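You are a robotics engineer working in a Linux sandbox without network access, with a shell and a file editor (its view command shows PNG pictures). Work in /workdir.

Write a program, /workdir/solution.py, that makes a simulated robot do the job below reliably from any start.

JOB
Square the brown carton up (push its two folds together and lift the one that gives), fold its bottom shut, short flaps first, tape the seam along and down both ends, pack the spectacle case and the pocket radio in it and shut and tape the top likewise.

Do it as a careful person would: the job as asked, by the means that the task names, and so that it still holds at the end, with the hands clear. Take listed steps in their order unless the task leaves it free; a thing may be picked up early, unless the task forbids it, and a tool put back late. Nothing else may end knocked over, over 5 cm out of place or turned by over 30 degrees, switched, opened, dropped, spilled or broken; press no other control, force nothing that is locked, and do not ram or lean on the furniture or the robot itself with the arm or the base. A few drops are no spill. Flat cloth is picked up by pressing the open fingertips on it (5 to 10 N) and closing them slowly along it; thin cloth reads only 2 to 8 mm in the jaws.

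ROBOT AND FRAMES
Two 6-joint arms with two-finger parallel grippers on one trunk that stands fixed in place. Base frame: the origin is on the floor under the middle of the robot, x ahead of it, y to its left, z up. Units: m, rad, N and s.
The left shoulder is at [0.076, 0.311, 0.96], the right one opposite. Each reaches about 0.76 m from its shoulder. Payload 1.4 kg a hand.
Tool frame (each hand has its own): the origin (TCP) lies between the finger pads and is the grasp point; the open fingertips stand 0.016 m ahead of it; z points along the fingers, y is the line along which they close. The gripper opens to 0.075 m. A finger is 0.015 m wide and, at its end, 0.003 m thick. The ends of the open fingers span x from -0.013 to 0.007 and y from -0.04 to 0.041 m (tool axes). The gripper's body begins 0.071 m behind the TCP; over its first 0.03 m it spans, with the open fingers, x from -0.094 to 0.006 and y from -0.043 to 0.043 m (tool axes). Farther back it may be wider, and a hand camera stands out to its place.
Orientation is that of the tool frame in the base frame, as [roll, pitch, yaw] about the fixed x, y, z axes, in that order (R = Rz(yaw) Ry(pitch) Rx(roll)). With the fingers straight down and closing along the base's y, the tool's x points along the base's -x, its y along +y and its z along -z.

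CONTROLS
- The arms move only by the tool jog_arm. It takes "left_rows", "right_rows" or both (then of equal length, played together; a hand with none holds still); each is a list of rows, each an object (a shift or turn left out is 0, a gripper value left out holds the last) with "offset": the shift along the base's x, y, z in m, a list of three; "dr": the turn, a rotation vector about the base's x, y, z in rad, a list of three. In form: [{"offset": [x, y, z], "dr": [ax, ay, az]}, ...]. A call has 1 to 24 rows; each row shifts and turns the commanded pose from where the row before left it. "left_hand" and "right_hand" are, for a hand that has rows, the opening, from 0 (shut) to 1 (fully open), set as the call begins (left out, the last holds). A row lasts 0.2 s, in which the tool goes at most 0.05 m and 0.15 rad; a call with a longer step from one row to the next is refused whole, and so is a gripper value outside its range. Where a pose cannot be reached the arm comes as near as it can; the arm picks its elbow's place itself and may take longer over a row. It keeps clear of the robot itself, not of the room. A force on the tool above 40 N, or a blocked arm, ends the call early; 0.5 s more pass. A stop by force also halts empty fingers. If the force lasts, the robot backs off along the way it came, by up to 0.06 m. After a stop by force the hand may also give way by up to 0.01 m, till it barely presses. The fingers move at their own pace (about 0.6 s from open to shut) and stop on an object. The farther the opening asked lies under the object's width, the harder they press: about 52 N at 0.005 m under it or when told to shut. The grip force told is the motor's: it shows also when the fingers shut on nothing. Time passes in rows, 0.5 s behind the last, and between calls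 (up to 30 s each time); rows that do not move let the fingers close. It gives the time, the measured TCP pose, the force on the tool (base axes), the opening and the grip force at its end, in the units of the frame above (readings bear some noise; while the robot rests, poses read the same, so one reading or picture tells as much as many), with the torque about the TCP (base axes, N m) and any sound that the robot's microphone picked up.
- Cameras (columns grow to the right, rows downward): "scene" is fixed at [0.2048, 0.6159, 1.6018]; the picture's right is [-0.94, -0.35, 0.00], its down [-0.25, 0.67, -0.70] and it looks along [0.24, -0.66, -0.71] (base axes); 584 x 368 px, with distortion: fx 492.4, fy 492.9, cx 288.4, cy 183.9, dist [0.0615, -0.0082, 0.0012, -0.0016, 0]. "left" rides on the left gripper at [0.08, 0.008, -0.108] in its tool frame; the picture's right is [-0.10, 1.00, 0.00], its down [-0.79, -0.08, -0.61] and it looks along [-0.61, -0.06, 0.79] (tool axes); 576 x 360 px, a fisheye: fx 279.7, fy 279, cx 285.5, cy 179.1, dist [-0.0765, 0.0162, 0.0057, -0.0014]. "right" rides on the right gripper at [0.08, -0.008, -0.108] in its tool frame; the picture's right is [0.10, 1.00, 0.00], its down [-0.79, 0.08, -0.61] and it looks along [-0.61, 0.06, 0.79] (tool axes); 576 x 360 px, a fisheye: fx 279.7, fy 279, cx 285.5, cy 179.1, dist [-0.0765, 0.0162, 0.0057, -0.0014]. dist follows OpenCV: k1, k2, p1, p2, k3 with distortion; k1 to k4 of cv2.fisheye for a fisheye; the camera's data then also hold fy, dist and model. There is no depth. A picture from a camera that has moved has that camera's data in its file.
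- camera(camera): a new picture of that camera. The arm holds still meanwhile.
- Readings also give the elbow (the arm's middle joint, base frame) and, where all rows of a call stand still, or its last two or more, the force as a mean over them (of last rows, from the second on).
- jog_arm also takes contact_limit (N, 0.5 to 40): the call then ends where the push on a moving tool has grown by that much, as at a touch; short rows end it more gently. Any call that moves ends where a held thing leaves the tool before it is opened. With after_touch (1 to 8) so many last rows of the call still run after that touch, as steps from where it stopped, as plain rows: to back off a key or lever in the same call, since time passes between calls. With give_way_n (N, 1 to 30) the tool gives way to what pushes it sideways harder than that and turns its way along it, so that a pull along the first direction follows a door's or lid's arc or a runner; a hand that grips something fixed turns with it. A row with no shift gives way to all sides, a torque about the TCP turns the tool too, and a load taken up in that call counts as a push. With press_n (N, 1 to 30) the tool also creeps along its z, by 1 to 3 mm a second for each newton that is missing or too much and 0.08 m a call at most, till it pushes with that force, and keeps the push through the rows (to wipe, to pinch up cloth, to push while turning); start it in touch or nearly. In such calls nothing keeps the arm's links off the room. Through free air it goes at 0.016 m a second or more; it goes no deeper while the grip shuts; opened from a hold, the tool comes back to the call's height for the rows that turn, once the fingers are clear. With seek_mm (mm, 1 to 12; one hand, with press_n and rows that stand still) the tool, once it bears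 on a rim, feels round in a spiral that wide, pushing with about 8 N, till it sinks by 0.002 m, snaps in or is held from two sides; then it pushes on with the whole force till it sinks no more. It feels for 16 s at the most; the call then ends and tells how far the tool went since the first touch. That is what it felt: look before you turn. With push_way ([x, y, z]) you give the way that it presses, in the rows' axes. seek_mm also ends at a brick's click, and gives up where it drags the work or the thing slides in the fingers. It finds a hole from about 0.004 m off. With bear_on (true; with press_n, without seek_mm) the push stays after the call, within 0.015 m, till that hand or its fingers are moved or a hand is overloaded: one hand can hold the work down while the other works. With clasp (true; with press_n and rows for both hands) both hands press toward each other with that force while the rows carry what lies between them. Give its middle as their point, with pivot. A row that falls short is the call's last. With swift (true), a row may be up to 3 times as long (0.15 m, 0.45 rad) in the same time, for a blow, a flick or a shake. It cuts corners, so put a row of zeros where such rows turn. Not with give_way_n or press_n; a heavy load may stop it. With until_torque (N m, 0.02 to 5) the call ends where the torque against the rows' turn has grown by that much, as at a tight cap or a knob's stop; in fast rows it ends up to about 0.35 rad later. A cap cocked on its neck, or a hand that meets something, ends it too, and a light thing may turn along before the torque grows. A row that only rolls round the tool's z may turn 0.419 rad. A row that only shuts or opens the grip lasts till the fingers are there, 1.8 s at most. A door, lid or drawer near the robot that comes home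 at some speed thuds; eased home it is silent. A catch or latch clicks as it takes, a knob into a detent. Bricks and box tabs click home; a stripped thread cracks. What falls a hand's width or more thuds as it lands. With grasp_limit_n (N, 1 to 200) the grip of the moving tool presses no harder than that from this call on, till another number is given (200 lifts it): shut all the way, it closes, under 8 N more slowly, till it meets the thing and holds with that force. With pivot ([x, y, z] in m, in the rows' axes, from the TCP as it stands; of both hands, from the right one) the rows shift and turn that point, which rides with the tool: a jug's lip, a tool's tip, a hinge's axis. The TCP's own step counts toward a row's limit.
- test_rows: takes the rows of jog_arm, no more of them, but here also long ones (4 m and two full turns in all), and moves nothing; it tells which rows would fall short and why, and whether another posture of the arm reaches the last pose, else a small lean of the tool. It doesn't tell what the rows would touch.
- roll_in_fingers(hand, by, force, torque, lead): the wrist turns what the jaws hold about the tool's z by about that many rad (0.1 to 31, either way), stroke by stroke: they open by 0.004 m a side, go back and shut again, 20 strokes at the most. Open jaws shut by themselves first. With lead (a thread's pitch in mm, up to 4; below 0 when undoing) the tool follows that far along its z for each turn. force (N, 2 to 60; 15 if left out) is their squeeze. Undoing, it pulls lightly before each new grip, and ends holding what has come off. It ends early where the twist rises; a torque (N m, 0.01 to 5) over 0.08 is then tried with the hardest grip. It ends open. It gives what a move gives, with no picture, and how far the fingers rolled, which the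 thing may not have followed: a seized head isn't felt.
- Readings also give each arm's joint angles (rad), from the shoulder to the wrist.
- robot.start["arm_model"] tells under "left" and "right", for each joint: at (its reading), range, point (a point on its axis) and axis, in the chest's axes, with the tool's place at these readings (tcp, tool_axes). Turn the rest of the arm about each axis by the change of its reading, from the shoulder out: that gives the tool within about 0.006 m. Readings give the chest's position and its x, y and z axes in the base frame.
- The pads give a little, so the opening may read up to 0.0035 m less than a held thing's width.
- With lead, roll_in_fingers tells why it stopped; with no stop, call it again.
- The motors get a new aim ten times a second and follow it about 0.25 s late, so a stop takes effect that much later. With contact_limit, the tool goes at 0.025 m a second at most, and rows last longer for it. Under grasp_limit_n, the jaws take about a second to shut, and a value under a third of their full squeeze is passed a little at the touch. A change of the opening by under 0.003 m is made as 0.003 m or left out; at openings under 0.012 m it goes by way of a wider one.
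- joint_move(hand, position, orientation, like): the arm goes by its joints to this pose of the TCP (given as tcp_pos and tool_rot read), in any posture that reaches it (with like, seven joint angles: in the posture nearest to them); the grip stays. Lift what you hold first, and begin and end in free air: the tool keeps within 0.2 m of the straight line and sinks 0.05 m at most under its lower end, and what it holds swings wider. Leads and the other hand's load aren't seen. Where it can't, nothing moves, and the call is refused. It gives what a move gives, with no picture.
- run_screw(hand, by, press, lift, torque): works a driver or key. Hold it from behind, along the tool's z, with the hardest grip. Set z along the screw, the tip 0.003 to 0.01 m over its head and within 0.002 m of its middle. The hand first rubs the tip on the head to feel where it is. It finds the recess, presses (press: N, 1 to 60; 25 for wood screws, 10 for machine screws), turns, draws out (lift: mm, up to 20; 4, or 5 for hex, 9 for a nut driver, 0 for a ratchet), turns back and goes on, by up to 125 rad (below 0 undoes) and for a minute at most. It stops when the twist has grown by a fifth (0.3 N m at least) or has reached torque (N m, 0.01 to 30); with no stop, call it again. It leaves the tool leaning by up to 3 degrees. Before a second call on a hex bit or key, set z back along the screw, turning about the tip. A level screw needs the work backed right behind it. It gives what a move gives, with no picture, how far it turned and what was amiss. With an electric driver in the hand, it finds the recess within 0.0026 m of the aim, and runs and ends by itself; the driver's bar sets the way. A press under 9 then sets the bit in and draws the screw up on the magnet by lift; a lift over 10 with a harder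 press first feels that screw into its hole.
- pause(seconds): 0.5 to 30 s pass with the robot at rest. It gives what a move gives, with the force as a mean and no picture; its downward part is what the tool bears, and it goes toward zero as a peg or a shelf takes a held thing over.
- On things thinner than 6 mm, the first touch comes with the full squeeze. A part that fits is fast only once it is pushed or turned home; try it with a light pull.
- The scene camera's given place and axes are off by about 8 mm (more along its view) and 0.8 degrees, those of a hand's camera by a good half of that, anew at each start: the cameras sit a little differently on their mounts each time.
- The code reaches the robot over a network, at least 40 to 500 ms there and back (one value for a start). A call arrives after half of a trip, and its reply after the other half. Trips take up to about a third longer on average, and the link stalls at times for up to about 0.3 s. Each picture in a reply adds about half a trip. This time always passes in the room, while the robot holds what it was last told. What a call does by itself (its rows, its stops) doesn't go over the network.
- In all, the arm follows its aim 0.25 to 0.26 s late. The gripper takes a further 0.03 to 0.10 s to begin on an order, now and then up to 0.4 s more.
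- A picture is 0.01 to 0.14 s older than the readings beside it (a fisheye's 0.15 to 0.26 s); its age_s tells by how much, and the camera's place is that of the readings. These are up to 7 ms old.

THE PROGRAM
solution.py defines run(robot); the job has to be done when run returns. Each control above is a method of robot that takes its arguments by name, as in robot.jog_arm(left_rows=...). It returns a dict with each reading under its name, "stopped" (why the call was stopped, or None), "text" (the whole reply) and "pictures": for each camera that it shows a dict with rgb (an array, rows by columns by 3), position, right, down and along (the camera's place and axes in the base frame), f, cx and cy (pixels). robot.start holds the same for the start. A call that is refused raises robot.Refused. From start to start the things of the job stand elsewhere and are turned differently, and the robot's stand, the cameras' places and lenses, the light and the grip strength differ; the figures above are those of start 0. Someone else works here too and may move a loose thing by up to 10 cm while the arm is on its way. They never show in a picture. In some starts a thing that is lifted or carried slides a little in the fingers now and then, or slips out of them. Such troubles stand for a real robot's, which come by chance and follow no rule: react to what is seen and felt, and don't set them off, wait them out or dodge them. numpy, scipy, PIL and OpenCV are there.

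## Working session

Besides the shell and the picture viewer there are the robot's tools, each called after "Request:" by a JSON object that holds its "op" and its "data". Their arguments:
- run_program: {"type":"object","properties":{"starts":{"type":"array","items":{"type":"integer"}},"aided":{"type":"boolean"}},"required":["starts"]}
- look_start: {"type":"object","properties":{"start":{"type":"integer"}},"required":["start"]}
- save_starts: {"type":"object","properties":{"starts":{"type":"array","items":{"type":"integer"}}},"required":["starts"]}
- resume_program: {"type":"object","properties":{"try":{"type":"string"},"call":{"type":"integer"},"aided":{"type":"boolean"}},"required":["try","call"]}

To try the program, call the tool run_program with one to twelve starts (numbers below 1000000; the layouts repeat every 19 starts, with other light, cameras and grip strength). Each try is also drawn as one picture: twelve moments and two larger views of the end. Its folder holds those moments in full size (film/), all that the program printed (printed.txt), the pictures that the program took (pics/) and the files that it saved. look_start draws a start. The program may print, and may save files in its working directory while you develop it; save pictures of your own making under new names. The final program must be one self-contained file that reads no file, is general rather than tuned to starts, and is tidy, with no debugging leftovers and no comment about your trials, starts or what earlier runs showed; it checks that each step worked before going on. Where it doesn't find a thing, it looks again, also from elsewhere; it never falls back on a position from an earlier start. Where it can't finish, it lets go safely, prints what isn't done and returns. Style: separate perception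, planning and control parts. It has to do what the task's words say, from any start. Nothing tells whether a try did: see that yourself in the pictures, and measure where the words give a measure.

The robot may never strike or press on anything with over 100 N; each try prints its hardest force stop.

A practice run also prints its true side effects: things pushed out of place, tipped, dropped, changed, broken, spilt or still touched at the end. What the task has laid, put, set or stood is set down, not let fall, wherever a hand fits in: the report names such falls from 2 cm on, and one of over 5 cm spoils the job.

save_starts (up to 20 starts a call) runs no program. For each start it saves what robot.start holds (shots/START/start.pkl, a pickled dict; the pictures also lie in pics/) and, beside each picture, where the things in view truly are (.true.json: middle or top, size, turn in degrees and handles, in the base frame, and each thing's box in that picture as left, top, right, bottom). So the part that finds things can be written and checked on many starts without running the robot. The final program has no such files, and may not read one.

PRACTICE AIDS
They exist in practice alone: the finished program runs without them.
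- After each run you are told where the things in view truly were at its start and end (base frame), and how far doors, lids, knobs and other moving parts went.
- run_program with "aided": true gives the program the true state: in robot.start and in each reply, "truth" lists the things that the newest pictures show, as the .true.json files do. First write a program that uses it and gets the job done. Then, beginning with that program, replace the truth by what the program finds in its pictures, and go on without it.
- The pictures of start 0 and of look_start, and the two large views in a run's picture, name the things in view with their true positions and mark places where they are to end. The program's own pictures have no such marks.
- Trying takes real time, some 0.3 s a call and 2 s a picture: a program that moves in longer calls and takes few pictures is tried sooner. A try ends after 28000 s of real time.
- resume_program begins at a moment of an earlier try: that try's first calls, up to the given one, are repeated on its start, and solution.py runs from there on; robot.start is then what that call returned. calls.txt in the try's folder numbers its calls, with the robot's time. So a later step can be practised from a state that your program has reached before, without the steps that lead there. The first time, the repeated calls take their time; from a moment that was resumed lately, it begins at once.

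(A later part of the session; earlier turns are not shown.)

```bash
cd /workdir/dev/src; cat 4_perception.py
```

```text
# ======================================================================================================================
# Perception
# ======================================================================================================================
def ramp(value, low, high):
    return np.clip((value - low) / (high - low), 0, 1).astype(np.float32)


class View:
    """A picture, sorted into colours, with its camera. `error` is the shift and turn of the camera from its reading.

    `joints` are those read at the arm that carries the camera, `robot` is spheres round both arms.
    """

    def __init__(self, name, picture, joints, robot, tint):
        self.name, self.lens, self.joints = name, picture, joints
        self.read_place = np.array(picture['position'], float)
        self.read_axes = frame(np.array(picture['along'], float), np.array(picture['right'], float))
        self.error = np.zeros(6)
        red, green, blue = np.moveaxis(np.log(cv2.GaussianBlur(np.float32(picture['rgb']), (0, 0), 0.7) + 4), -1, 0)
        features = np.stack([red - blue, (red + blue) / 2 - green, green], -1)
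        self.tint = self.table_tint(features) if tint is None else tint
        warmth, redness, light = np.moveaxis(features - self.tint, -1, 0)
        is_red, smooth = ramp(redness, 0.1, 0.35), cv2.GaussianBlur(warmth, (0, 0), 1.5)
        brown, blue = ramp(warmth, 0.3, 0.7) * (1 - is_red), ramp(warmth, -0.15, -0.55)
        table = ramp(np.abs(smooth), 0.15, 0.09) * ramp(light, -0.9, -0.6) * (1 - is_red)
        grey = np.clip(1 - table - brown - blue - is_red, 0, 1)
        paper = ramp(smooth, 0.08, 0.16) * ramp(warmth, 0.65, 0.5) * ramp(light, -0.25, 0.05)
        self.colours = {'red': is_red, 'blue': blue, 'brown': brown, 'table': table, 'worktop': table + brown,
                        'warmth': np.float32(warmth), 'paper': paper, 'black': (grey + table) * ramp(light, -0.45, -1.3),
                        'warm': np.maximum(ramp(warmth, 0.25, 0.6), is_red), 'dark': grey * ramp(light, -0.1, -0.4),
                        'bright': np.maximum(ramp(warmth, 0.4, 0.85), is_red)}
        rows, columns = np.indices(red.shape)
        within = np.hypot(columns - picture['cx'], rows - picture['cy']) < (278 if name in HANDS else np.inf)
        self.colours['seen'] = cv2.erode(np.float32(within), np.ones((5, 5)), borderValue=0)
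        self.colours['clear'] = self.colours['seen'] * (1 - self.shadow_of(robot) * np.float32(grey > 0.4))

    def shadow_of(self, spheres):
        """Where in the picture the spheres may be, given a wide margin."""
        mask = np.zeros(self.lens['rgb'].shape[:2], np.float32)
        rays, radii = spheres[:, :3] - self.read_place, 1.35 * spheres[:, 3] + 0.01
        ahead = (norm(rays) > radii + 0.04) & (unit(rays) @ self.read_axes[:, 2] > 0.35)
        sizes = 1.15 * self.lens['f'] * radii / norm(rays)
        for (column, row), size in zip(self.project(spheres[ahead, :3]), sizes[ahead]):
            cv2.circle(mask, (int(column), int(row)), int(size), 1, -1)
        return mask

    def table_tint(self, features):
        """The features of the table top: of the cooler part of what is seen in front of the robot."""
        x, y = np.meshgrid(np.linspace(0.36, 0.7, 40), np.linspace(-0.7, 0.3, 90))
        seen = sample(features, self.project(np.stack([x, y, 0 * x + TABLE], -1))).reshape(-1, 3)
        seen = seen[(seen[:, 2] > np.log(50)) & (seen[:, 0] > -0.5)]
        return np.median(seen[seen[:, 0] < np.percentile(seen[:, 0], 8) + 0.08], 0)

    @property
    def place(self):
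        return self.read_place + self.error[:3]

    def project(self, points, error=None):
        error = self.error if error is None else error
        ray = (points - self.read_place - error[:3]) @ (turned(error[3:]) @ self.read_axes)
        k, off = self.lens['dist'], norm(ray[..., :2]) + 1e-9
        if self.lens['model'] == 'fisheye':
            angle = np.arctan2(off, ray[..., 2])
            flat = ray[..., :2] * (angle * np.polyval([*k[3::-1], 1], angle ** 2) / off)[..., None]
        else:
            flat = ray[..., :2] / np.maximum(ray[..., 2:], 0.01)
            square = (flat ** 2).sum(-1, keepdims=True)
            decentring = np.array([k[3], k[2]])
            flat = flat * (np.polyval([k[4], k[1], k[0], 1], square) + 2 * (flat @ decentring)[..., None])
            flat = flat + square * decentring
        return flat * [self.lens['f'], self.lens['fy']] + [self.lens['cx'], self.lens['cy']]

    def shade(self, colour, pixels):
        return sample(self.colours[colour], pixels)

    def hits(self, points, boxes, share=np.inf):
        """Whether the rays toward the points meet a box, within that share of the way to the points."""
        hit = np.zeros(points.shape[:-1], bool)
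        for box in boxes:
            start, way = (self.place - box.centre) @ box.axes, (points - self.place) @ box.axes + 1e-12
            a, b = (box.half - start) / way, (-box.half - start) / way
            enter, leave = np.minimum(a, b).max(-1), np.maximum(a, b).min(-1)
            hit |= (enter < leave) & (leave > 0) & (enter < share)
        return hit


def sample(image, pixels):
    pixels = np.asarray(pixels, np.float32)
    flat = np.zeros((-(-pixels.size // 2048) * 1024, 2), np.float32)
    flat[:pixels.size // 2] = pixels.reshape(-1, 2)
    if not len(flat):
        return np.zeros(pixels.shape[:-1] + image.shape[2:])
    values = cv2.remap(image, flat.reshape(-1, 1024, 2), None, cv2.INTER_LINEAR).reshape(len(flat), -1)
    return values[:pixels.size // 2].reshape(pixels.shape[:-1] + image.shape[2:])


def core_of(thing):
    """The boxes that give the thing's shape when they are padded by its rounding."""
    return [Box(box.centre, box.axes, box.half - thing.rounding) for box in thing.parts()]


def edge_marks(boxes):
    """Points along the boxes' edges, as the number of the box, the place in it (-1 to 1) and the edge's axis."""
    marks = []
    for number, box in enumerate(boxes):
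        for axis in range(3):
            count = int(box.half[axis] / 0.004)
            for a, b in ((-1, -1), (-1, 1), (1, -1), (1, 1)):
                marks += [(number, *np.roll([(2 * i + 1) / count - 1, a, b], axis), axis) for i in range(count)]
    marks = np.array(marks)
    return marks[:, 0].astype(int), marks[:, 1:4], marks[:, 4].astype(int)


def mark_points(boxes, numbers, places):
    centres, axes, halves = (np.array(part)[numbers] for part in zip(*boxes))
    return centres + np.einsum('nij,nj->ni', axes, halves * places)


Match = namedtuple('Match', 'marks normals pixels sought')


def match_outline(view, thing, marks, screens, reach):
    """Seeks the thing's outline within `reach` pixels of where the model puts it; the boxes `screens` may hide it."""
    boxes, (numbers, places, edges) = core_of(thing), marks
    points = mark_points(boxes, numbers, places)
    ways = np.array([box.axes for box in boxes])[numbers, :, edges]
    aside = unit(np.cross(ways, points - view.place)) * norm(points - view.place)[:, None] / view.lens['f']
    aside *= np.where(view.hits(points + 0.3 * aside, boxes), -1, 1)[:, None]
    hit = view.hits(points + np.array([0.3, 2.5, 6, -2.0])[:, None, None] * aside, boxes)
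    core, points = view.project(points), points + thing.rounding * unit(aside)
    pixels = view.project(points)
    chosen = np.flatnonzero(~hit[:3].any(0) & hit[3] & (view.shade('seen', pixels) > 0.5))
    chosen = chosen[~view.hits(points[chosen] + 3 * aside[chosen], screens, 0.98)]
    points, pixels, aside = points[chosen], pixels[chosen], aside[chosen]
    normals = unit(view.project(points + 0.001 * ways[chosen]) - pixels) @ np.array([[0, 1.0], [-1, 0]])
    normals *= np.sign(((view.project(points + aside) - pixels) * normals).sum(-1))[:, None]
    steps = np.arange(-reach - 3, reach + 4)
    profile = view.shade(thing.colour, pixels[:, None] + steps[:, None] * normals[:, None])
    windows = np.lib.stride_tricks.sliding_window_view(profile, 7, axis=1)
    fall = windows @ np.array([1, 1, 1, 0, -1, -1, -1]) / 3
    best = np.argmax(fall - 0.25 * np.abs(steps[3:-3]) / reach, axis=1)
    window, fall = windows[np.arange(len(best)), best], fall[np.arange(len(best)), best]
    drops = np.maximum(-np.diff(window), 0) + 1e-6
    offset = best - reach + drops @ np.arange(-2.5, 3) / drops.sum(-1)
    found = pixels + offset[:, None] * normals
    beyond = found + 4 * normals
    clear = view.shade('clear', beyond) > 0.5
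    good = (fall > 0.45) & clear
    return Match(chosen[good], normals[good], (found - pixels + core[chosen])[good], clear.sum())


def mount_shift(hand, views):
    """How far the hand's camera sits off its nominal place, in the tool frame, told by where it sees the open tips."""
    place, axes = camera_mount(hand)
    view, dark = views[0], np.min([view.colours['dark'] for view in views], 0)
    wedge = np.array([(0.002, 0.001, 0.016), (0.002, 0.003, 0.016), (-0.012, 0.004, 0.016), (0.004, 0.001, -0.01),
                      (-0.036, 0.001, -0.01), (-0.036, 0.01, -0.01), (0.004, 0.01, -0.01)])

    def pixels(points, shift=ZERO):
        return view.project(view.place + (points - place - shift) @ axes @ view.read_axes.T)

    slopes, offsets = [np.eye(3) / 0.004], [ZERO]
    for side in (-1, 1):
        finger = (wedge + [0, OPEN / 2, 0]) * [1, side, 1]
        left, top = np.round(pixels(finger[0])).astype(int) - [16, 10]
        outline = cv2.convexHull(np.round((pixels(finger) - [left, top]) * 16).astype(np.int32))
        pattern = cv2.fillConvexPoly(np.zeros((36, 33), np.uint8), outline, 255, cv2.LINE_AA, 4).astype(np.float32)
        likeness = cv2.matchTemplate(dark[top - 24:top + 60, left - 26:left + 59], pattern, cv2.TM_CCOEFF_NORMED)
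        _, best, _, found = cv2.minMaxLoc(likeness)
        if 0.8 < best < 0.995:
            slopes.append(np.array([pixels(finger[0], step) - pixels(finger[0]) for step in np.eye(3) / 1e3]).T * 1e3)
            offsets.append(np.subtract(found, [26, 24]))
    return np.linalg.lstsq(np.vstack(slopes), np.concatenate(offsets), rcond=None)[0]


def likeness(views, probes, poses, screens=()):
    """For rows of x, y and yaw: how well the probes show their colours, from -0.5 to 1, summed over the views.

    A view does not count against a place that the screens hide from it.
    """
    total = 0
    for points, colour in probes:
        world = points @ np.swapaxes(yawed(poses[:, 2]), 1, 2) + (poses * [1, 1, 0])[:, None]
        for view in views:
            pixels = view.project(world)
            shown = (1.5 * view.shade(colour, pixels) - 0.5 * view.shade('clear', pixels)).sum(-1)
            total = total + np.where(view.hits(world.mean(1), screens, 1), np.maximum(shown, 0), shown)
    return total / sum(len(points) for points, _ in probes)


def search(views, thing, spread, screens=()):
    """Where about the views show the thing, given the spread of its x, y and yaw; and how well they show it there."""
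    def rate(poses):
        return likeness(views, probes, poses, screens)

    probes, start = thing.probes(), np.array([thing.x, thing.y, thing.yaw])
    poses = start + np.array(spread) * np.random.default_rng(0).uniform(-1, 1, (int(300 + 2e4 * spread[0]), 3))
    poses[0] = start
    scores = rate(poses)
    tops = [maximise(rate, poses[k], [0.02, 0.02, 12], 48, 6) for k in np.argsort(-scores)[:3]]
    score, pose = max(tops, key=lambda top: top[0])
    yaws = pose[2] + spread[2] * np.linspace(-1, 1, 61)
    spun = np.column_stack([(pose + yawed(pose[2]) @ thing.HUB - yawed(yaws) @ thing.HUB)[:, :2], yaws])
    score, pose = maximise(rate, spun[np.argmax(rate(spun))], [0.008, 0.008, 4], 48, 4)
    return (thing.at(pose, pose[2]), score) if score > 1.04 * scores[0] + 0.02 else (thing, scores[0])


def align(view, things):
    """Turns a camera that is not calibrated yet until it roughly sees the things where they are."""
    start = view.error.copy()

    def score(turn):
        view.error = start + np.r_[ZERO, turn]
        return sum(likeness([view], probes, pose)[0] for probes, pose in placed_probes) - 5 * turn @ turn

    placed_probes = [(thing.probes(), np.array([[thing.x, thing.y, thing.yaw]])) for thing in things]
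    score(maximise(lambda turns: np.array([score(turn) for turn in turns]), ZERO, [0.035] * 3, 40, 5)[1])


def table_edge(views, start, inward, aside):
    """Where the table's colour begins on the way inward from a point, seen on a strip that reaches aside from there."""
    way = start + TABLE * UP + np.arange(0, 0.5, 0.004)[:, None] * inward
    points = way[:, None] + np.linspace(0, 1, 40)[:, None] * aside
    cover = sum(view.shade('worktop', view.project(points)).mean(1) for view in views)
    return way[4 + np.argmax(np.convolve(cover, [1, 1, 1, 1, 0, -1, -1, -1, -1], 'valid'))]


def taped_spots(views, carton):
    """For spots along a shut carton's seam: whether they are in view, and whether tape lies on both flaps there."""
    own = lattice(np.linspace(-0.098, 0.098, 11), (-0.058, 0.058, -0.007, 0.007), RIM)
    points, seen, taped = (carton.centre + own @ carton.axes.T).reshape(-1, 4, 3), False, False
    for view in views:
        pixels = view.project(points)
        warmth = view.shade('warmth', pixels)
        open_view = ((view.shade('brown', pixels) > 0.3) & (view.shade('clear', pixels) > 0.5)).all(1)
        open_view &= unit(view.place - points[:, 0])[:, 2] > 0.3
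        seen, taped = seen | open_view, taped | open_view & (warmth[:, 2:].min(1) - warmth[:, :2].mean(1) > 0.2)
    return seen, taped


class Sighting(namedtuple('Sighting', 'thing agreement doubt lesson')):
    """A fitted thing, the share of its outline that the pictures bear out, and how uncertain its place is."""

    @property
    def worth(self):
        return self.agreement * (self.doubt < (0.013 if self.agreement > 0.75 else 0.009))


class Calibration:
    """What the pictures have told of the errors of the readings.

    The state holds, for each arm, the offsets of its six joints and a shift, then the scene camera's shift and turn.
    """
    ARM_SPREAD = [0.01, 0.02, 0.025, 0.05, 0.03, 0.04, 0.004, 0.004, 0.004]
    SPREAD = np.array(2 * ARM_SPREAD + [0.01] * 3 + [0.012] * 3)
    WOBBLE = np.array([0.002] * 3 + [0.007] * 3)

    def __init__(self):
        self.state, self.covariance = np.zeros(24), np.diag(self.SPREAD ** 2)
        self.mount = {hand: ZERO for hand in HANDS}

    def offsets(self, hand):
        return np.split(self.state[9 * HANDS.index(hand):][:9], [6])

    def camera_errors(self, view, states):
        if view.name not in HANDS:
            return states[:, 18:]
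        arm, own = ARMS[view.name], states[:, 9 * HANDS.index(view.name):]
        (tcp, axes), (true_tcp, true_axes) = arm.pose(view.joints), arm.pose(view.joints + own[:, :6])
        place = true_tcp + own[:, 6:9] + true_axes @ ((view.read_place - tcp) @ axes + self.mount[view.name])
        return np.hstack([place - view.read_place, turn_between(axes, true_axes)])

    def correct(self, view):
        view.error = self.camera_errors(view, self.state[None])[0]
        return view

    def fit(self, views, things, screens, reaches=(10, 7, 5, 3, 3)):
        """Fits things and cameras to the outlines together. Gives the sightings."""
        spreads = [self.WOBBLE * (1 if view.name in HANDS else 0.1) for view in views] + [t.leeway for t in things]
        ends = np.cumsum([24] + [len(spread) for spread in spreads])
        slots = [slice(a, b) for a, b in zip(ends, ends[1:])]
        prior = np.diag(np.r_[np.zeros(24), np.concatenate(spreads) ** -2.0])
        prior[:24, :24] = np.linalg.inv(self.covariance)
        marks = [edge_marks(core_of(thing)) for thing in things]
        x = np.zeros(ends[-1])
        for view, slot in zip(views, slots):
            x[slot] = view.error - self.camera_errors(view, self.state[None])[0]
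        for reach in reaches:
            fitted = [thing.varied(x[slot]) for thing, slot in zip(things, slots[len(views):])]
            slopes, misses, sizes, owners, sought = self.linearise(views, fitted, marks, screens, slots, x, reach)
            step = 0 * x
            for _ in range(4):
                weights = 1 / (1 + ((misses + slopes @ step) / (reach / 3)) ** 2) / sizes ** 2
                information = slopes.T @ (slopes * weights[:, None]) + prior
                step = -np.linalg.solve(information, slopes.T @ (weights * misses) + prior @ x)
            x, misses = x + step, misses + slopes @ step
        covariance = np.linalg.inv(information)
        lesson, sightings = (self.state + x[:24], covariance[:24, :24]), []
        for number, (thing, slot) in enumerate(zip(things, slots[len(views):])):
            borne_out = np.sum((owners == number) & (np.abs(misses) < 1.5 + 0.3 * sizes))
            agreement = borne_out / (sought[number] + 4) / thing.PLAIN
            doubt = np.sqrt(np.trace(covariance[slot, slot][:2, :2]))
            sightings.append(Sighting(thing.varied(x[slot]), agreement, doubt, lesson))
        return sightings

    def learn(self, sighting):
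        """Keeps what a sighting tells of the errors, if the model and the pictures agree well."""
        if sighting.agreement > 0.7:
            self.state, covariance = sighting.lesson
            self.covariance = 0.97 * covariance + 0.03 * np.diag(self.SPREAD ** 2) / 4

    def linearise(self, views, things, marks, screens, slots, x, reach):
        """For all outline points that are found: the slopes of their misses, the misses, their scatter and owners."""
        rows, sought = [], np.zeros(len(things))
        shapes = [[core_of(thing.varied(step * 1e-3)) for step in np.diag(thing.leeway)] for thing in things]
        for view, view_slot in zip(views, slots):
            errors = self.camera_errors(view, self.state + x[:24] + np.vstack([np.zeros(24), 1e-5 * np.eye(24)]))
            view.error = errors[0] + x[view_slot]
            for number, (thing, (numbers, places, _), slot) in enumerate(zip(things, marks, slots[len(views):])):
                others = screens + [box for other in things if other is not thing for box in other.hull()]
                match = match_outline(view, thing, marks[number], others, reach)
                sought[number] += match.sought

                def miss(boxes, error=0):
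                    points = mark_points(boxes, numbers[match.marks], places[match.marks])
                    return ((view.project(points, view.error + error) - match.pixels) * match.normals).sum(-1)

                core = core_of(thing)
                here, slopes = miss(core), np.zeros((len(match.marks), len(x)))
                slopes[:, view_slot] = np.array([miss(core, step) - here for step in 1e-5 * np.eye(6)]).T / 1e-5
                slopes[:, :24] = slopes[:, view_slot] @ (errors[1:] - errors[0]).T / 1e-5
                slopes[:, slot] = np.array([miss(boxes) - here for boxes in shapes[number]]).T * 1e3 / thing.leeway
                size = 2 * np.hypot(0.6, 0.001 * view.lens['f'] / norm(thing.centre - view.place))
                rows.append((slopes, here, 0 * here + size, 0 * here + number))
        return *(np.concatenate(part) for part in zip(*rows)), sought
```

```bash
cd /workdir/dev/src; sed -n 1,380p 5_planning.py
```

```text
# ======================================================================================================================
# Planning
# ======================================================================================================================
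@dataclass(frozen=True, eq=False)
class Aim:
    """The tool's point `at` (in its own frame) is to be at `point`, pushing with `force`."""
    point: np.ndarray
    axes: np.ndarray
    force: np.ndarray = field(default_factory=ZERO.copy)
    at: np.ndarray = field(default_factory=TIP.copy)

    def pose(self):
        return self.point - self.axes @ self.at, self.axes

    def moved(self, shift, force=ZERO):
        return Aim(self.point + shift, self.axes, force, self.at)

    def bearable(self, hand, most):
        """The aim with no more force than a command that leads by `most` gives; a longer lead counts as a block."""
        arm = ARMS[hand]
        q = arm.solve(*self.pose())[0]
        lead = norm(arm.pose(q + arm.lead(q, self.at, self.force))[0] - arm.pose(q)[0])
        return self.moved(ZERO, self.force * most / max(lead, most))


def poses_of(aims):
    return tuple(map(np.array, zip(*(aim.pose() for aim in aims))))


def room(spheres, boxes, other=None):
    """The free distance round each sphere: to the table, the trunk, the boxes and the other arm's spheres."""
    centres = spheres[..., :3]
    free = np.minimum(centres[..., 2] - TABLE, box_distance(centres, boxes + [TRUNK]))
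    if other is not None:
        free = np.minimum(free, sphere_distance(centres, other) - np.minimum(1.5 * spheres[..., 3], 0.025))
    return free - spheres[..., 3]


def route(arm, start, goal, shape, boxes, other):
    """Joint angles to pass through on the way to the goal, or None. Near its ends the way may be as tight as they."""
    levers = np.array([0.45, 0.45, 0.35, 0.2, 0.2, 0.08])
    steps = np.linspace(0, 1, 17)[:, None]
    rng = np.random.default_rng(0)

    def far(a, b):
        return norm((a - b) * levers)

    def free(q):
        return room(arm.spheres(q, shape), boxes, other).min(-1)

    at_start, at_goal = free(start) - 0.002, free(goal) - 0.002

    def clear(q):
        need = np.minimum(0.03, np.minimum(at_start + 0.15 * far(q, start), at_goal + 0.15 * far(q, goal)))
        return (free(q) >= need) & (arm.solve(*arm.pose(q))[1] > 0)

    def joined(a, b):
        return clear(a[..., None, :] + (b - a)[..., None, :] * steps[1:-1]).all(-1)

    if joined(start, goal):
        return [goal]
    firsts = seconds = np.empty((0, 6))
    for spread in (0.2, 0.35, 0.5, 0.6, 0.8, 0.8):
        vias = start + (goal - start) * rng.random((200, 1)) + spread * rng.normal(size=(200, 6))
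        vias = np.clip(vias, arm.LOW + 0.1, arm.HIGH - 0.1)
        vias = vias[clear(vias)]
        out, home = joined(start, vias), joined(goal, vias)
        if (out & home).any():
            vias = vias[out & home]
            return [vias[np.argmin(far(vias, start) + far(vias, goal))], goal]
        firsts, seconds = np.vstack([firsts, vias[out]]), np.vstack([seconds, vias[home]])
        if len(firsts) and len(seconds):
            length = far(firsts, start)[:, None] + far(firsts[:, None], seconds) + far(seconds, goal)
            i, j = np.unravel_index(np.argsort(length, axis=None)[:120], length.shape)
            good = np.flatnonzero(joined(firsts[i], seconds[j]))
            if len(good):
                return [firsts[i[good[0]]], seconds[j[good[0]]], goal]
    return None


def way_out(hand, tcp, axes, shape, boxes, other):
    """The shift that gets a hand clear of what it touches: back along its fingers and up, unless that is barred."""
    arm, liked = ARMS[hand], unit(0.7 * UP - axes[:, 2])

    def score(ways):
        q, margin = arm.solve(tcp + unit(ways)[:, None] * np.array([[0.015], [0.035], [0.06]]), axes)
        free = np.minimum(room(arm.spheres(q, shape), boxes, other).min(-1), 0.025)
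        return free.mean(-1) / 0.01 + np.minimum(10 * margin.min(-1), 1) + unit(ways) @ liked

    return 0.06 * unit(maximise(score, liked, [0.6] * 3, 48, 4)[1])


def viewpoint(hand, target, wanted, boxes, other):
    """An aim from which the hand's camera has the target in the free part of its picture, near the wanted place."""
    arm, place, shape = ARMS[hand], camera_mount(hand)[0], hand_spheres(OPEN)

    def poses(p):
        eye = wanted + p[:, :3]
        sight = unit(target - eye)
        axes = frame(sight, unit(arm.base - target) * [1, 1, 0] - 0.5 * UP) @ about(2, p[:, 3]) @ about(1, 0.3 + p[:, 4])
        return eye - axes @ place, axes

    def score(p):
        q, margin = arm.solve(*poses(p))
        free = room(arm.spheres(q, shape), boxes, other).min(-1)
        return np.minimum(margin / 0.1, 2) + np.minimum(free / 0.045, 1) - 2 * norm(p[:, :3]) - 0.05 * np.abs(p[:, 3]) - 6 * p[:, 4] ** 2

    tcp, axes = poses(maximise(score, np.zeros(5), [0.05, 0.05, 0.05, 0.5, 0.06])[1][None])
    return Aim(tcp[0], axes[0], at=ZERO)


def ease(hand, tcp, axes, scenes, shape, other=None):
    """How easily a hand takes a row of poses, each among its own boxes: 1 is ample, below 0 it cannot."""
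    q, margin = ARMS[hand].solve(tcp, axes)
    spheres = ARMS[hand].spheres(q, shape)
    free = np.stack([room(spheres[..., k, :, :], boxes, other) for k, boxes in enumerate(scenes)], -2)
    from_tips = np.r_[norm((shape[:, :3] - TIP) * [1, 0, 1]), np.ones(len(Arm.LINK_RADII))]
    return np.minimum(np.minimum(margin / 0.35, (free / np.minimum(0.25 * from_tips, 0.02)).min(-1)), 1.2)


def overall(eases):
    return eases.min(-1) + 0.1 * eases.mean(-1)


ATTITUDES = np.array([tool(yaw, tilt, roll) for yaw in range(0, 360, 20) for tilt in (10, 28, 46, 64, 80)
                      for roll in range(0, 360, 30)])


def purchase(axes, ways):
    """How well shut fingertips hold on surfaces in these directions: 1 with a flank, below 0 with their slippery end."""
    flank, end = ((ways * axes[..., k]).sum(-1) for k in (1, 2))
    return (np.degrees(np.arctan2(np.abs(flank), end)) - 33) / 10


def attitude(hand, points, shares, scenes, other=None, tilt=90, ways=None, spin=ZERO):
    """The easiest axes for a shut hand whose tip goes through the points, as a function of the share of the way.

    The fingers are at most `tilt` from pointing down and, if they can, keep a hold on surfaces in the directions
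    `ways`. On its way the hand turns by about the rotation vector `spin`. Also gives how easy it is.
    """
    points, shape = np.array(points), hand_spheres(0)

    def rate(axes):
        eases = ease(hand, points - axes @ TIP, axes, scenes, shape, other)
        easy = overall(eases - 3 * np.maximum(cos(tilt) + axes[..., 2, 2], 0))
        return easy if ways is None else easy + np.clip(np.minimum(purchase(axes, ways).min(-1), 2 * easy), 0, 1)

    def varied(seed, p, shares):
        turn = (p[..., None, 3:] + spin / 2) * (2 * np.clip(shares, 0, 1)[:, None] - 1)
        return turned(turn) @ turned(p[..., None, :3]) @ seed

    tried = varied(ATTITUDES[:, None], np.zeros(6), shares)
    reached = np.argsort(-ARMS[hand].solve(points - tried @ TIP, tried)[1].min(-1))[:300]
    seeds, scores, best = ATTITUDES[reached], rate(tried[reached]), []
    for _ in range(3):
        seed = seeds[np.argmax(scores)]
        scores[(seeds * seed).sum((1, 2)) > 2.2] = -np.inf
        best.append((*maximise(lambda p: rate(varied(seed, p, shares)) - (0.15 + 0.7 * norm(spin)) * norm(p[:, 3:]),
                               np.zeros(6), [0.2] * 3 + [0.12] * 3), seed))
    score, p, seed = max(best, key=lambda found: found[0])
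    note('attitude', hand, score, np.degrees(2 * p[3:] + spin), '' if ways is None else purchase(varied(seed, p, shares), ways).min())
    return (lambda share: varied(seed, p, [share])[0]), score


def footing(carton, world):
    """How well a carton is placed: 1 if it is well on the table and clear of the other things, below 0 if it is not."""
    hull = carton.hull()[0]
    inside = carton.x - world.front - (0.06 if carton.lying or carton.shut else np.abs(hull.axes[0]) @ hull.half - 0.025)
    return min(inside, *(plan_distance(hull, box) for box in world.surroundings() + world.reserved)) / 0.018


def best_place(thing, rate, start, spread, content=0.0):
    """The thing at the place that rates best, sought round an x, y and yaw; it stays if that gains less than `content`."""
    score, best = maximise(lambda rows: np.array([rate(thing.at(row, row[2])) for row in rows]), start, spread, 40, 6)
    note('place', rate.__qualname__.split('.')[0], score, best, rate(thing))
    return thing if rate(thing) > score - content else thing.at(best, best[2])


class Squaring:
    """The aims that raise the walls of a lying carton. The left fingertips stand on the table, a little way off its left
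    fold; the right ones push it up to them and drive its other fold.
    """
    TIP_CORNERS = lattice((-0.013, 0.007), (-0.003, 0.003), 0.016)
    PRISING_ATTITUDES = ((30, 28, 15), (50, 25, 10), (65, 22, 0))

    def __init__(self, carton, prising_attitude=PRISING_ATTITUDES[0]):
        self.carton, self.along, self.prising_attitude = carton, carton.along, np.array(prising_attitude)
        self.left_fold = carton.place + TABLE * UP - (HALF_LENGTH + HALF_WIDTH * cos(carton.corner) + 0.013) * self.along
        for self.left_swing in (10, -8, -18):
            if ARMS['left'].solve(*self.backing(0).pose())[1] > 0.4:
                break
        for self.right_swing in (0, 10, 20, 30):
            if ARMS['right'].solve(*self.ramping(12, 0.042).pose())[1] > 0.25:
                break

    def right_fold(self, corner):
        return self.left_fold + 2 * (HALF_LENGTH + HALF_WIDTH * cos(corner)) * self.along + 2 * HALF_WIDTH * sin(corner) * UP

    def raised(self, corner):
        """The carton with its left fold where it is and its walls at another angle."""
        place = self.left_fold + (HALF_LENGTH + HALF_WIDTH * cos(corner)) * self.along
        return replace(self.carton.at(place, self.carton.yaw), corner=corner)

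    def nudge(self, point, side, swing, tilt, lean, force):
        """The tips' lowest corner is at the point's height and their leading corner over it."""
        axes = tool(self.carton.yaw + 90 - side * swing, tilt) @ about(0, np.radians(side * lean))
        corners = self.TIP_CORNERS @ axes.T
        leading = corners[np.argmax(corners @ (side * self.along + 0.3 * UP))]
        return Aim(point - [leading[0], leading[1], corners[:, 2].min()] + axes @ TIP, axes, force)

    def backing(self, corner, off=0.0, up=0.0, force=ZERO):
        point = self.left_fold - off * self.along + up * UP
        return self.nudge(point, 1, self.left_swing, 5, np.interp(corner, [20, 90], [33, 42]), force)

    def prising(self, corner, off=0.0, up=0.002, force=ZERO):
        """The tips' corner on the right fold, low enough for a push toward the left fold to lift it."""
        share = np.clip((corner - 15) / 30, 0, 1)
        point = self.right_fold(corner) + off * self.along + (up - 0.005 * min(1, corner / 10)) * UP
        return self.nudge(point, -1, *((1 - share) * self.prising_attitude + share * np.array([0, 32, 42])), force)

    def ramping(self, corner, off=0.0, up=0.0, force=ZERO):
        """The sloping back of the shut fingers under the raised right fold."""
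        lean, back = np.interp(corner, [12, 95, 125], [28, 0, -5]), heading(self.carton.yaw - self.right_swing)
        axes = frame(-UP * cos(lean) - back * sin(lean) + (0.3 + self.right_swing / 150) * self.carton.across, back)
        point = self.right_fold(corner) + (off + 0.002) * self.along + (2 * CARD + up) * UP
        return Aim(point, axes, force, np.array([-0.031, 0, -0.001]))

    def postures(self, hand):
        """A hand's joint angles at some stations of the work, and how far they are from its limits."""
        if hand == 'left':
            return ARMS[hand].solve(*poses_of([self.backing(0, 0.008), self.backing(90)]))
        aims = [self.prising(0, 0.034), self.prising(14, 0.035), self.ramping(12, 0.04), *map(self.ramping, (50, 90, 135))]
        return ARMS[hand].solve(*poses_of(aims))

    def ease(self, boxes):
        worst = np.inf
        for hand in HANDS:
            q, margin = self.postures(hand)
            spheres = ARMS[hand].spheres(q, hand_spheres(0))
            free = box_distance(spheres[..., :3], boxes + [TRUNK]) - spheres[..., 3]
            worst = min(worst, margin.min() / 0.25, free.min() / 0.015)
        return min(worst, 1) + (self.left_swing - self.right_swing) / 300


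def squaring_place(world):
    """The nearest place at which the flat carton can be squared and stood up with ease, even if it lies a little off."""
    carton, boxes = world.carton, world.surroundings()
    standing = folding_place(Carton(0, 0, 0, lying=False), world)

    def rate(there):
        squarings = [Squaring(there.at(there.place + [0.006 * way, 0, 0], there.yaw - 2.5 * way)) for way in (-1, 1)]
        upending = Upending(Squaring(there).raised(90), standing).ease(np.array([Upending.PINCH]), boxes, 3)[0]
        eases = [squaring.ease(boxes) for squaring in squarings]
        return min(*eases, footing(there, world) + 0.3, upending + 0.1, 0.9) - 0.8 * there.apart(carton)

    return best_place(carton, rate, [0.47, np.clip(carton.y, -0.2, -0.12), -97], [0.03, 0.03, 8], 0.2)


def pinching(centre, axes, wall, angle, slant, side, reach):
    """The TCP and the tool's axes for fingers astride a long flap of a carton with that middle and those axes.

    The fingers slant to the right in the flap's plane; they are `side` along the flap and `reach` from its hinge.
    """
    out = OUTWARD[wall][1]
    flap = about(0, np.radians(out * angle))
    point = np.stack(np.broadcast_arrays(side, out * CARD / 2, reach), -1)
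    own = [0, out * HALF_WIDTH, HALF_HEIGHT] + np.einsum('...ij,...j->...i', flap, point)
    return centre + own @ axes.T, axes @ flap @ about(1, np.radians(180 - slant))


class Upending:
    """How the left hand stands a lying carton up: by its upper flap, about its far lower edge, just above the table.

    A pinch is given by the fingers' slant in the flap's plane, their place along the flap and the flap's first bend.
    """
    GAP, BACK, REACH, PINCH = 0.044, 0.055, 0.053, (56, -0.01, 17)

    def __init__(self, carton, target, pinch=None):
        self.carton, self.target, self.pinch = carton, target, pinch

    def pose(self, share):
        """The carton's middle and axes."""
        carton, target = self.carton, self.target
        start, end = carton.place + carton.depth * carton.across, target.place - SIDE * target.across
        moved = np.interp(share, [0.1, 0.75], [0, 1])
        edge = start + moved * (end - start) + (TABLE + np.interp(share, [0, 0.1, 0.8, 1], [0, 0.018, 0.018, 0])) * UP
        axes = yawed(carton.toward(target, moved).yaw) @ about(0, np.radians(np.interp(share, [0.03, 0.9], [90, 0])))
        return edge + axes @ [0, SIDE, carton.depth], axes

    def tool_pose(self, share, back, pinch):
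        """The TCP and the tool's axes for rows of pinches; the bend also makes up for the carton's sag on the way.

        Before the pinch, at a share below 0, the open fingers are on either side of the unbent flap.
        """
        slant, side, bend = np.moveaxis(np.clip(pinch, (0, -0.05, 0), (75, 0.05, 18)), -1, 0)
        bend = bend * np.interp(share, [0, 0.3], [1, 0]) + np.interp(share, [0, 0.3, 0.85, 1], [0, 6, 8, 0])
        bent, straighter = (pinching(*self.pose(share), FAR, -angle, slant, side - back / 2, self.REACH + back)
                            for angle in (bend, 0.3 * bend))
        return (straighter if share < 0 else bent)[0], bent[1]

    def aim(self, share, back=0.0, force=ZERO):
        return Aim(*self.tool_pose(share, back, self.pinch), force, ZERO)

    def astride(self, back):
        return self.aim(-1, back)

    def ease(self, pinches, boxes, count=None):
        """How easy each of the pinches is, over the whole way or its first stations."""
        stations = ((-1, self.BACK), (0, 0), (0.3, 0), (0.6, 0), (0.85, 0), (1, 0), (1, 0.06))[:count]
        parts = [part for number, part in enumerate(self.carton.own_parts()) if number not in (3 * FAR, 3 * FAR + 1)]
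        scenes = [boxes + placed(parts, *self.pose(share)) for share, _ in stations]
        tcp, axes = (np.stack(part, 1) for part in zip(*(self.tool_pose(*at, pinches) for at in stations)))
        return overall(np.minimum(ease('left', tcp, axes, scenes, hand_spheres(self.GAP)), 1))

    def choose_pinch(self, boxes):
        score, self.pinch = maximise(lambda pinches: self.ease(pinches, boxes) - np.abs(pinches) @ [0, 4, 0.01],
                                     self.PINCH, (10, 0.015, 5), 40, 5)
        note('upending', score, self.pinch * [1, 1000, 1])
        return self


def upending_place(carton, world, target):
    """Where the lying carton can be stood up from; it stays unless that is hardly possible there."""
    def rate(there):
        easy = Upending(there, target).ease(np.array([Upending.PINCH]), world.surroundings())[0]
        return min(easy, footing(there, world) + 0.5, 0.6) - 1.5 * there.apart(carton)

    return best_place(carton, rate, [0.47, min(carton.y, -0.08), -82], [0.025, 0.04, 6], 0.35)


class Creasing:
    """How the left hand bends a long flap in by its left corner. That takes no push, so the carton stays where it is."""
    GAP, DEEPEST, RESTING = 0.036, 62, 32

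    def __init__(self, carton, wall, slant=None):
        self.carton, self.wall, self.slant = carton, wall, slant

    def tool_pose(self, angle, back, slant):
        return pinching(self.carton.centre, self.carton.axes, self.wall, angle, slant, -0.092 - back * sin(slant),
                        0.055 + back * cos(slant))

    def aim(self, angle, back=0.0, force=ZERO):
        return Aim(*self.tool_pose(angle, back, self.slant), force, ZERO)

    def choose_slant(self, boxes, other):
        stations, slants = ((0, 0.06), (0, 0), (30, 0), (self.DEEPEST, 0), (self.RESTING, 0.06)), np.arange(40, 91, 2.0)
        boxes = boxes + [part for number, part in enumerate(self.carton.parts()) if number != 3 * self.wall + 1]
        tcp, axes = (np.stack(part, 1) for part in zip(*(self.tool_pose(*at, slants) for at in stations)))
        scores = overall(ease('left', tcp, axes, [boxes] * len(stations), hand_spheres(CARD), other))
        note('creasing', scores.max(), slants[np.argmax(scores)])
        self.slant = slants[np.argmax(scores)]
        return self


@dataclass(frozen=True, eq=False)
class Grasp:
    """How the tool sits on a kind of thing: the TCP and the tool's axes in the thing's own frame."""
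    kind: type
    point: np.ndarray
    axes: np.ndarray

    BACK = 0.1

    @property
    def opening(self):
        return min(self.kind.width + 0.035, OPEN)

    def in_tool(self, points):
        return (points - self.point) @ self.axes

    def shape(self):
        """Spheres round the hand and the thing, in the tool frame."""
        spheres = self.kind.own_spheres()
        spheres[:, :3] = self.in_tool(spheres[:, :3])
        return np.vstack([hand_spheres(self.kind.width), spheres])

    def held(self, tcp, axes):
        """The thing in a hand with that pose."""
        return Held(self.kind, tcp + axes @ self.in_tool(ZERO), axes @ self.axes.T)
```

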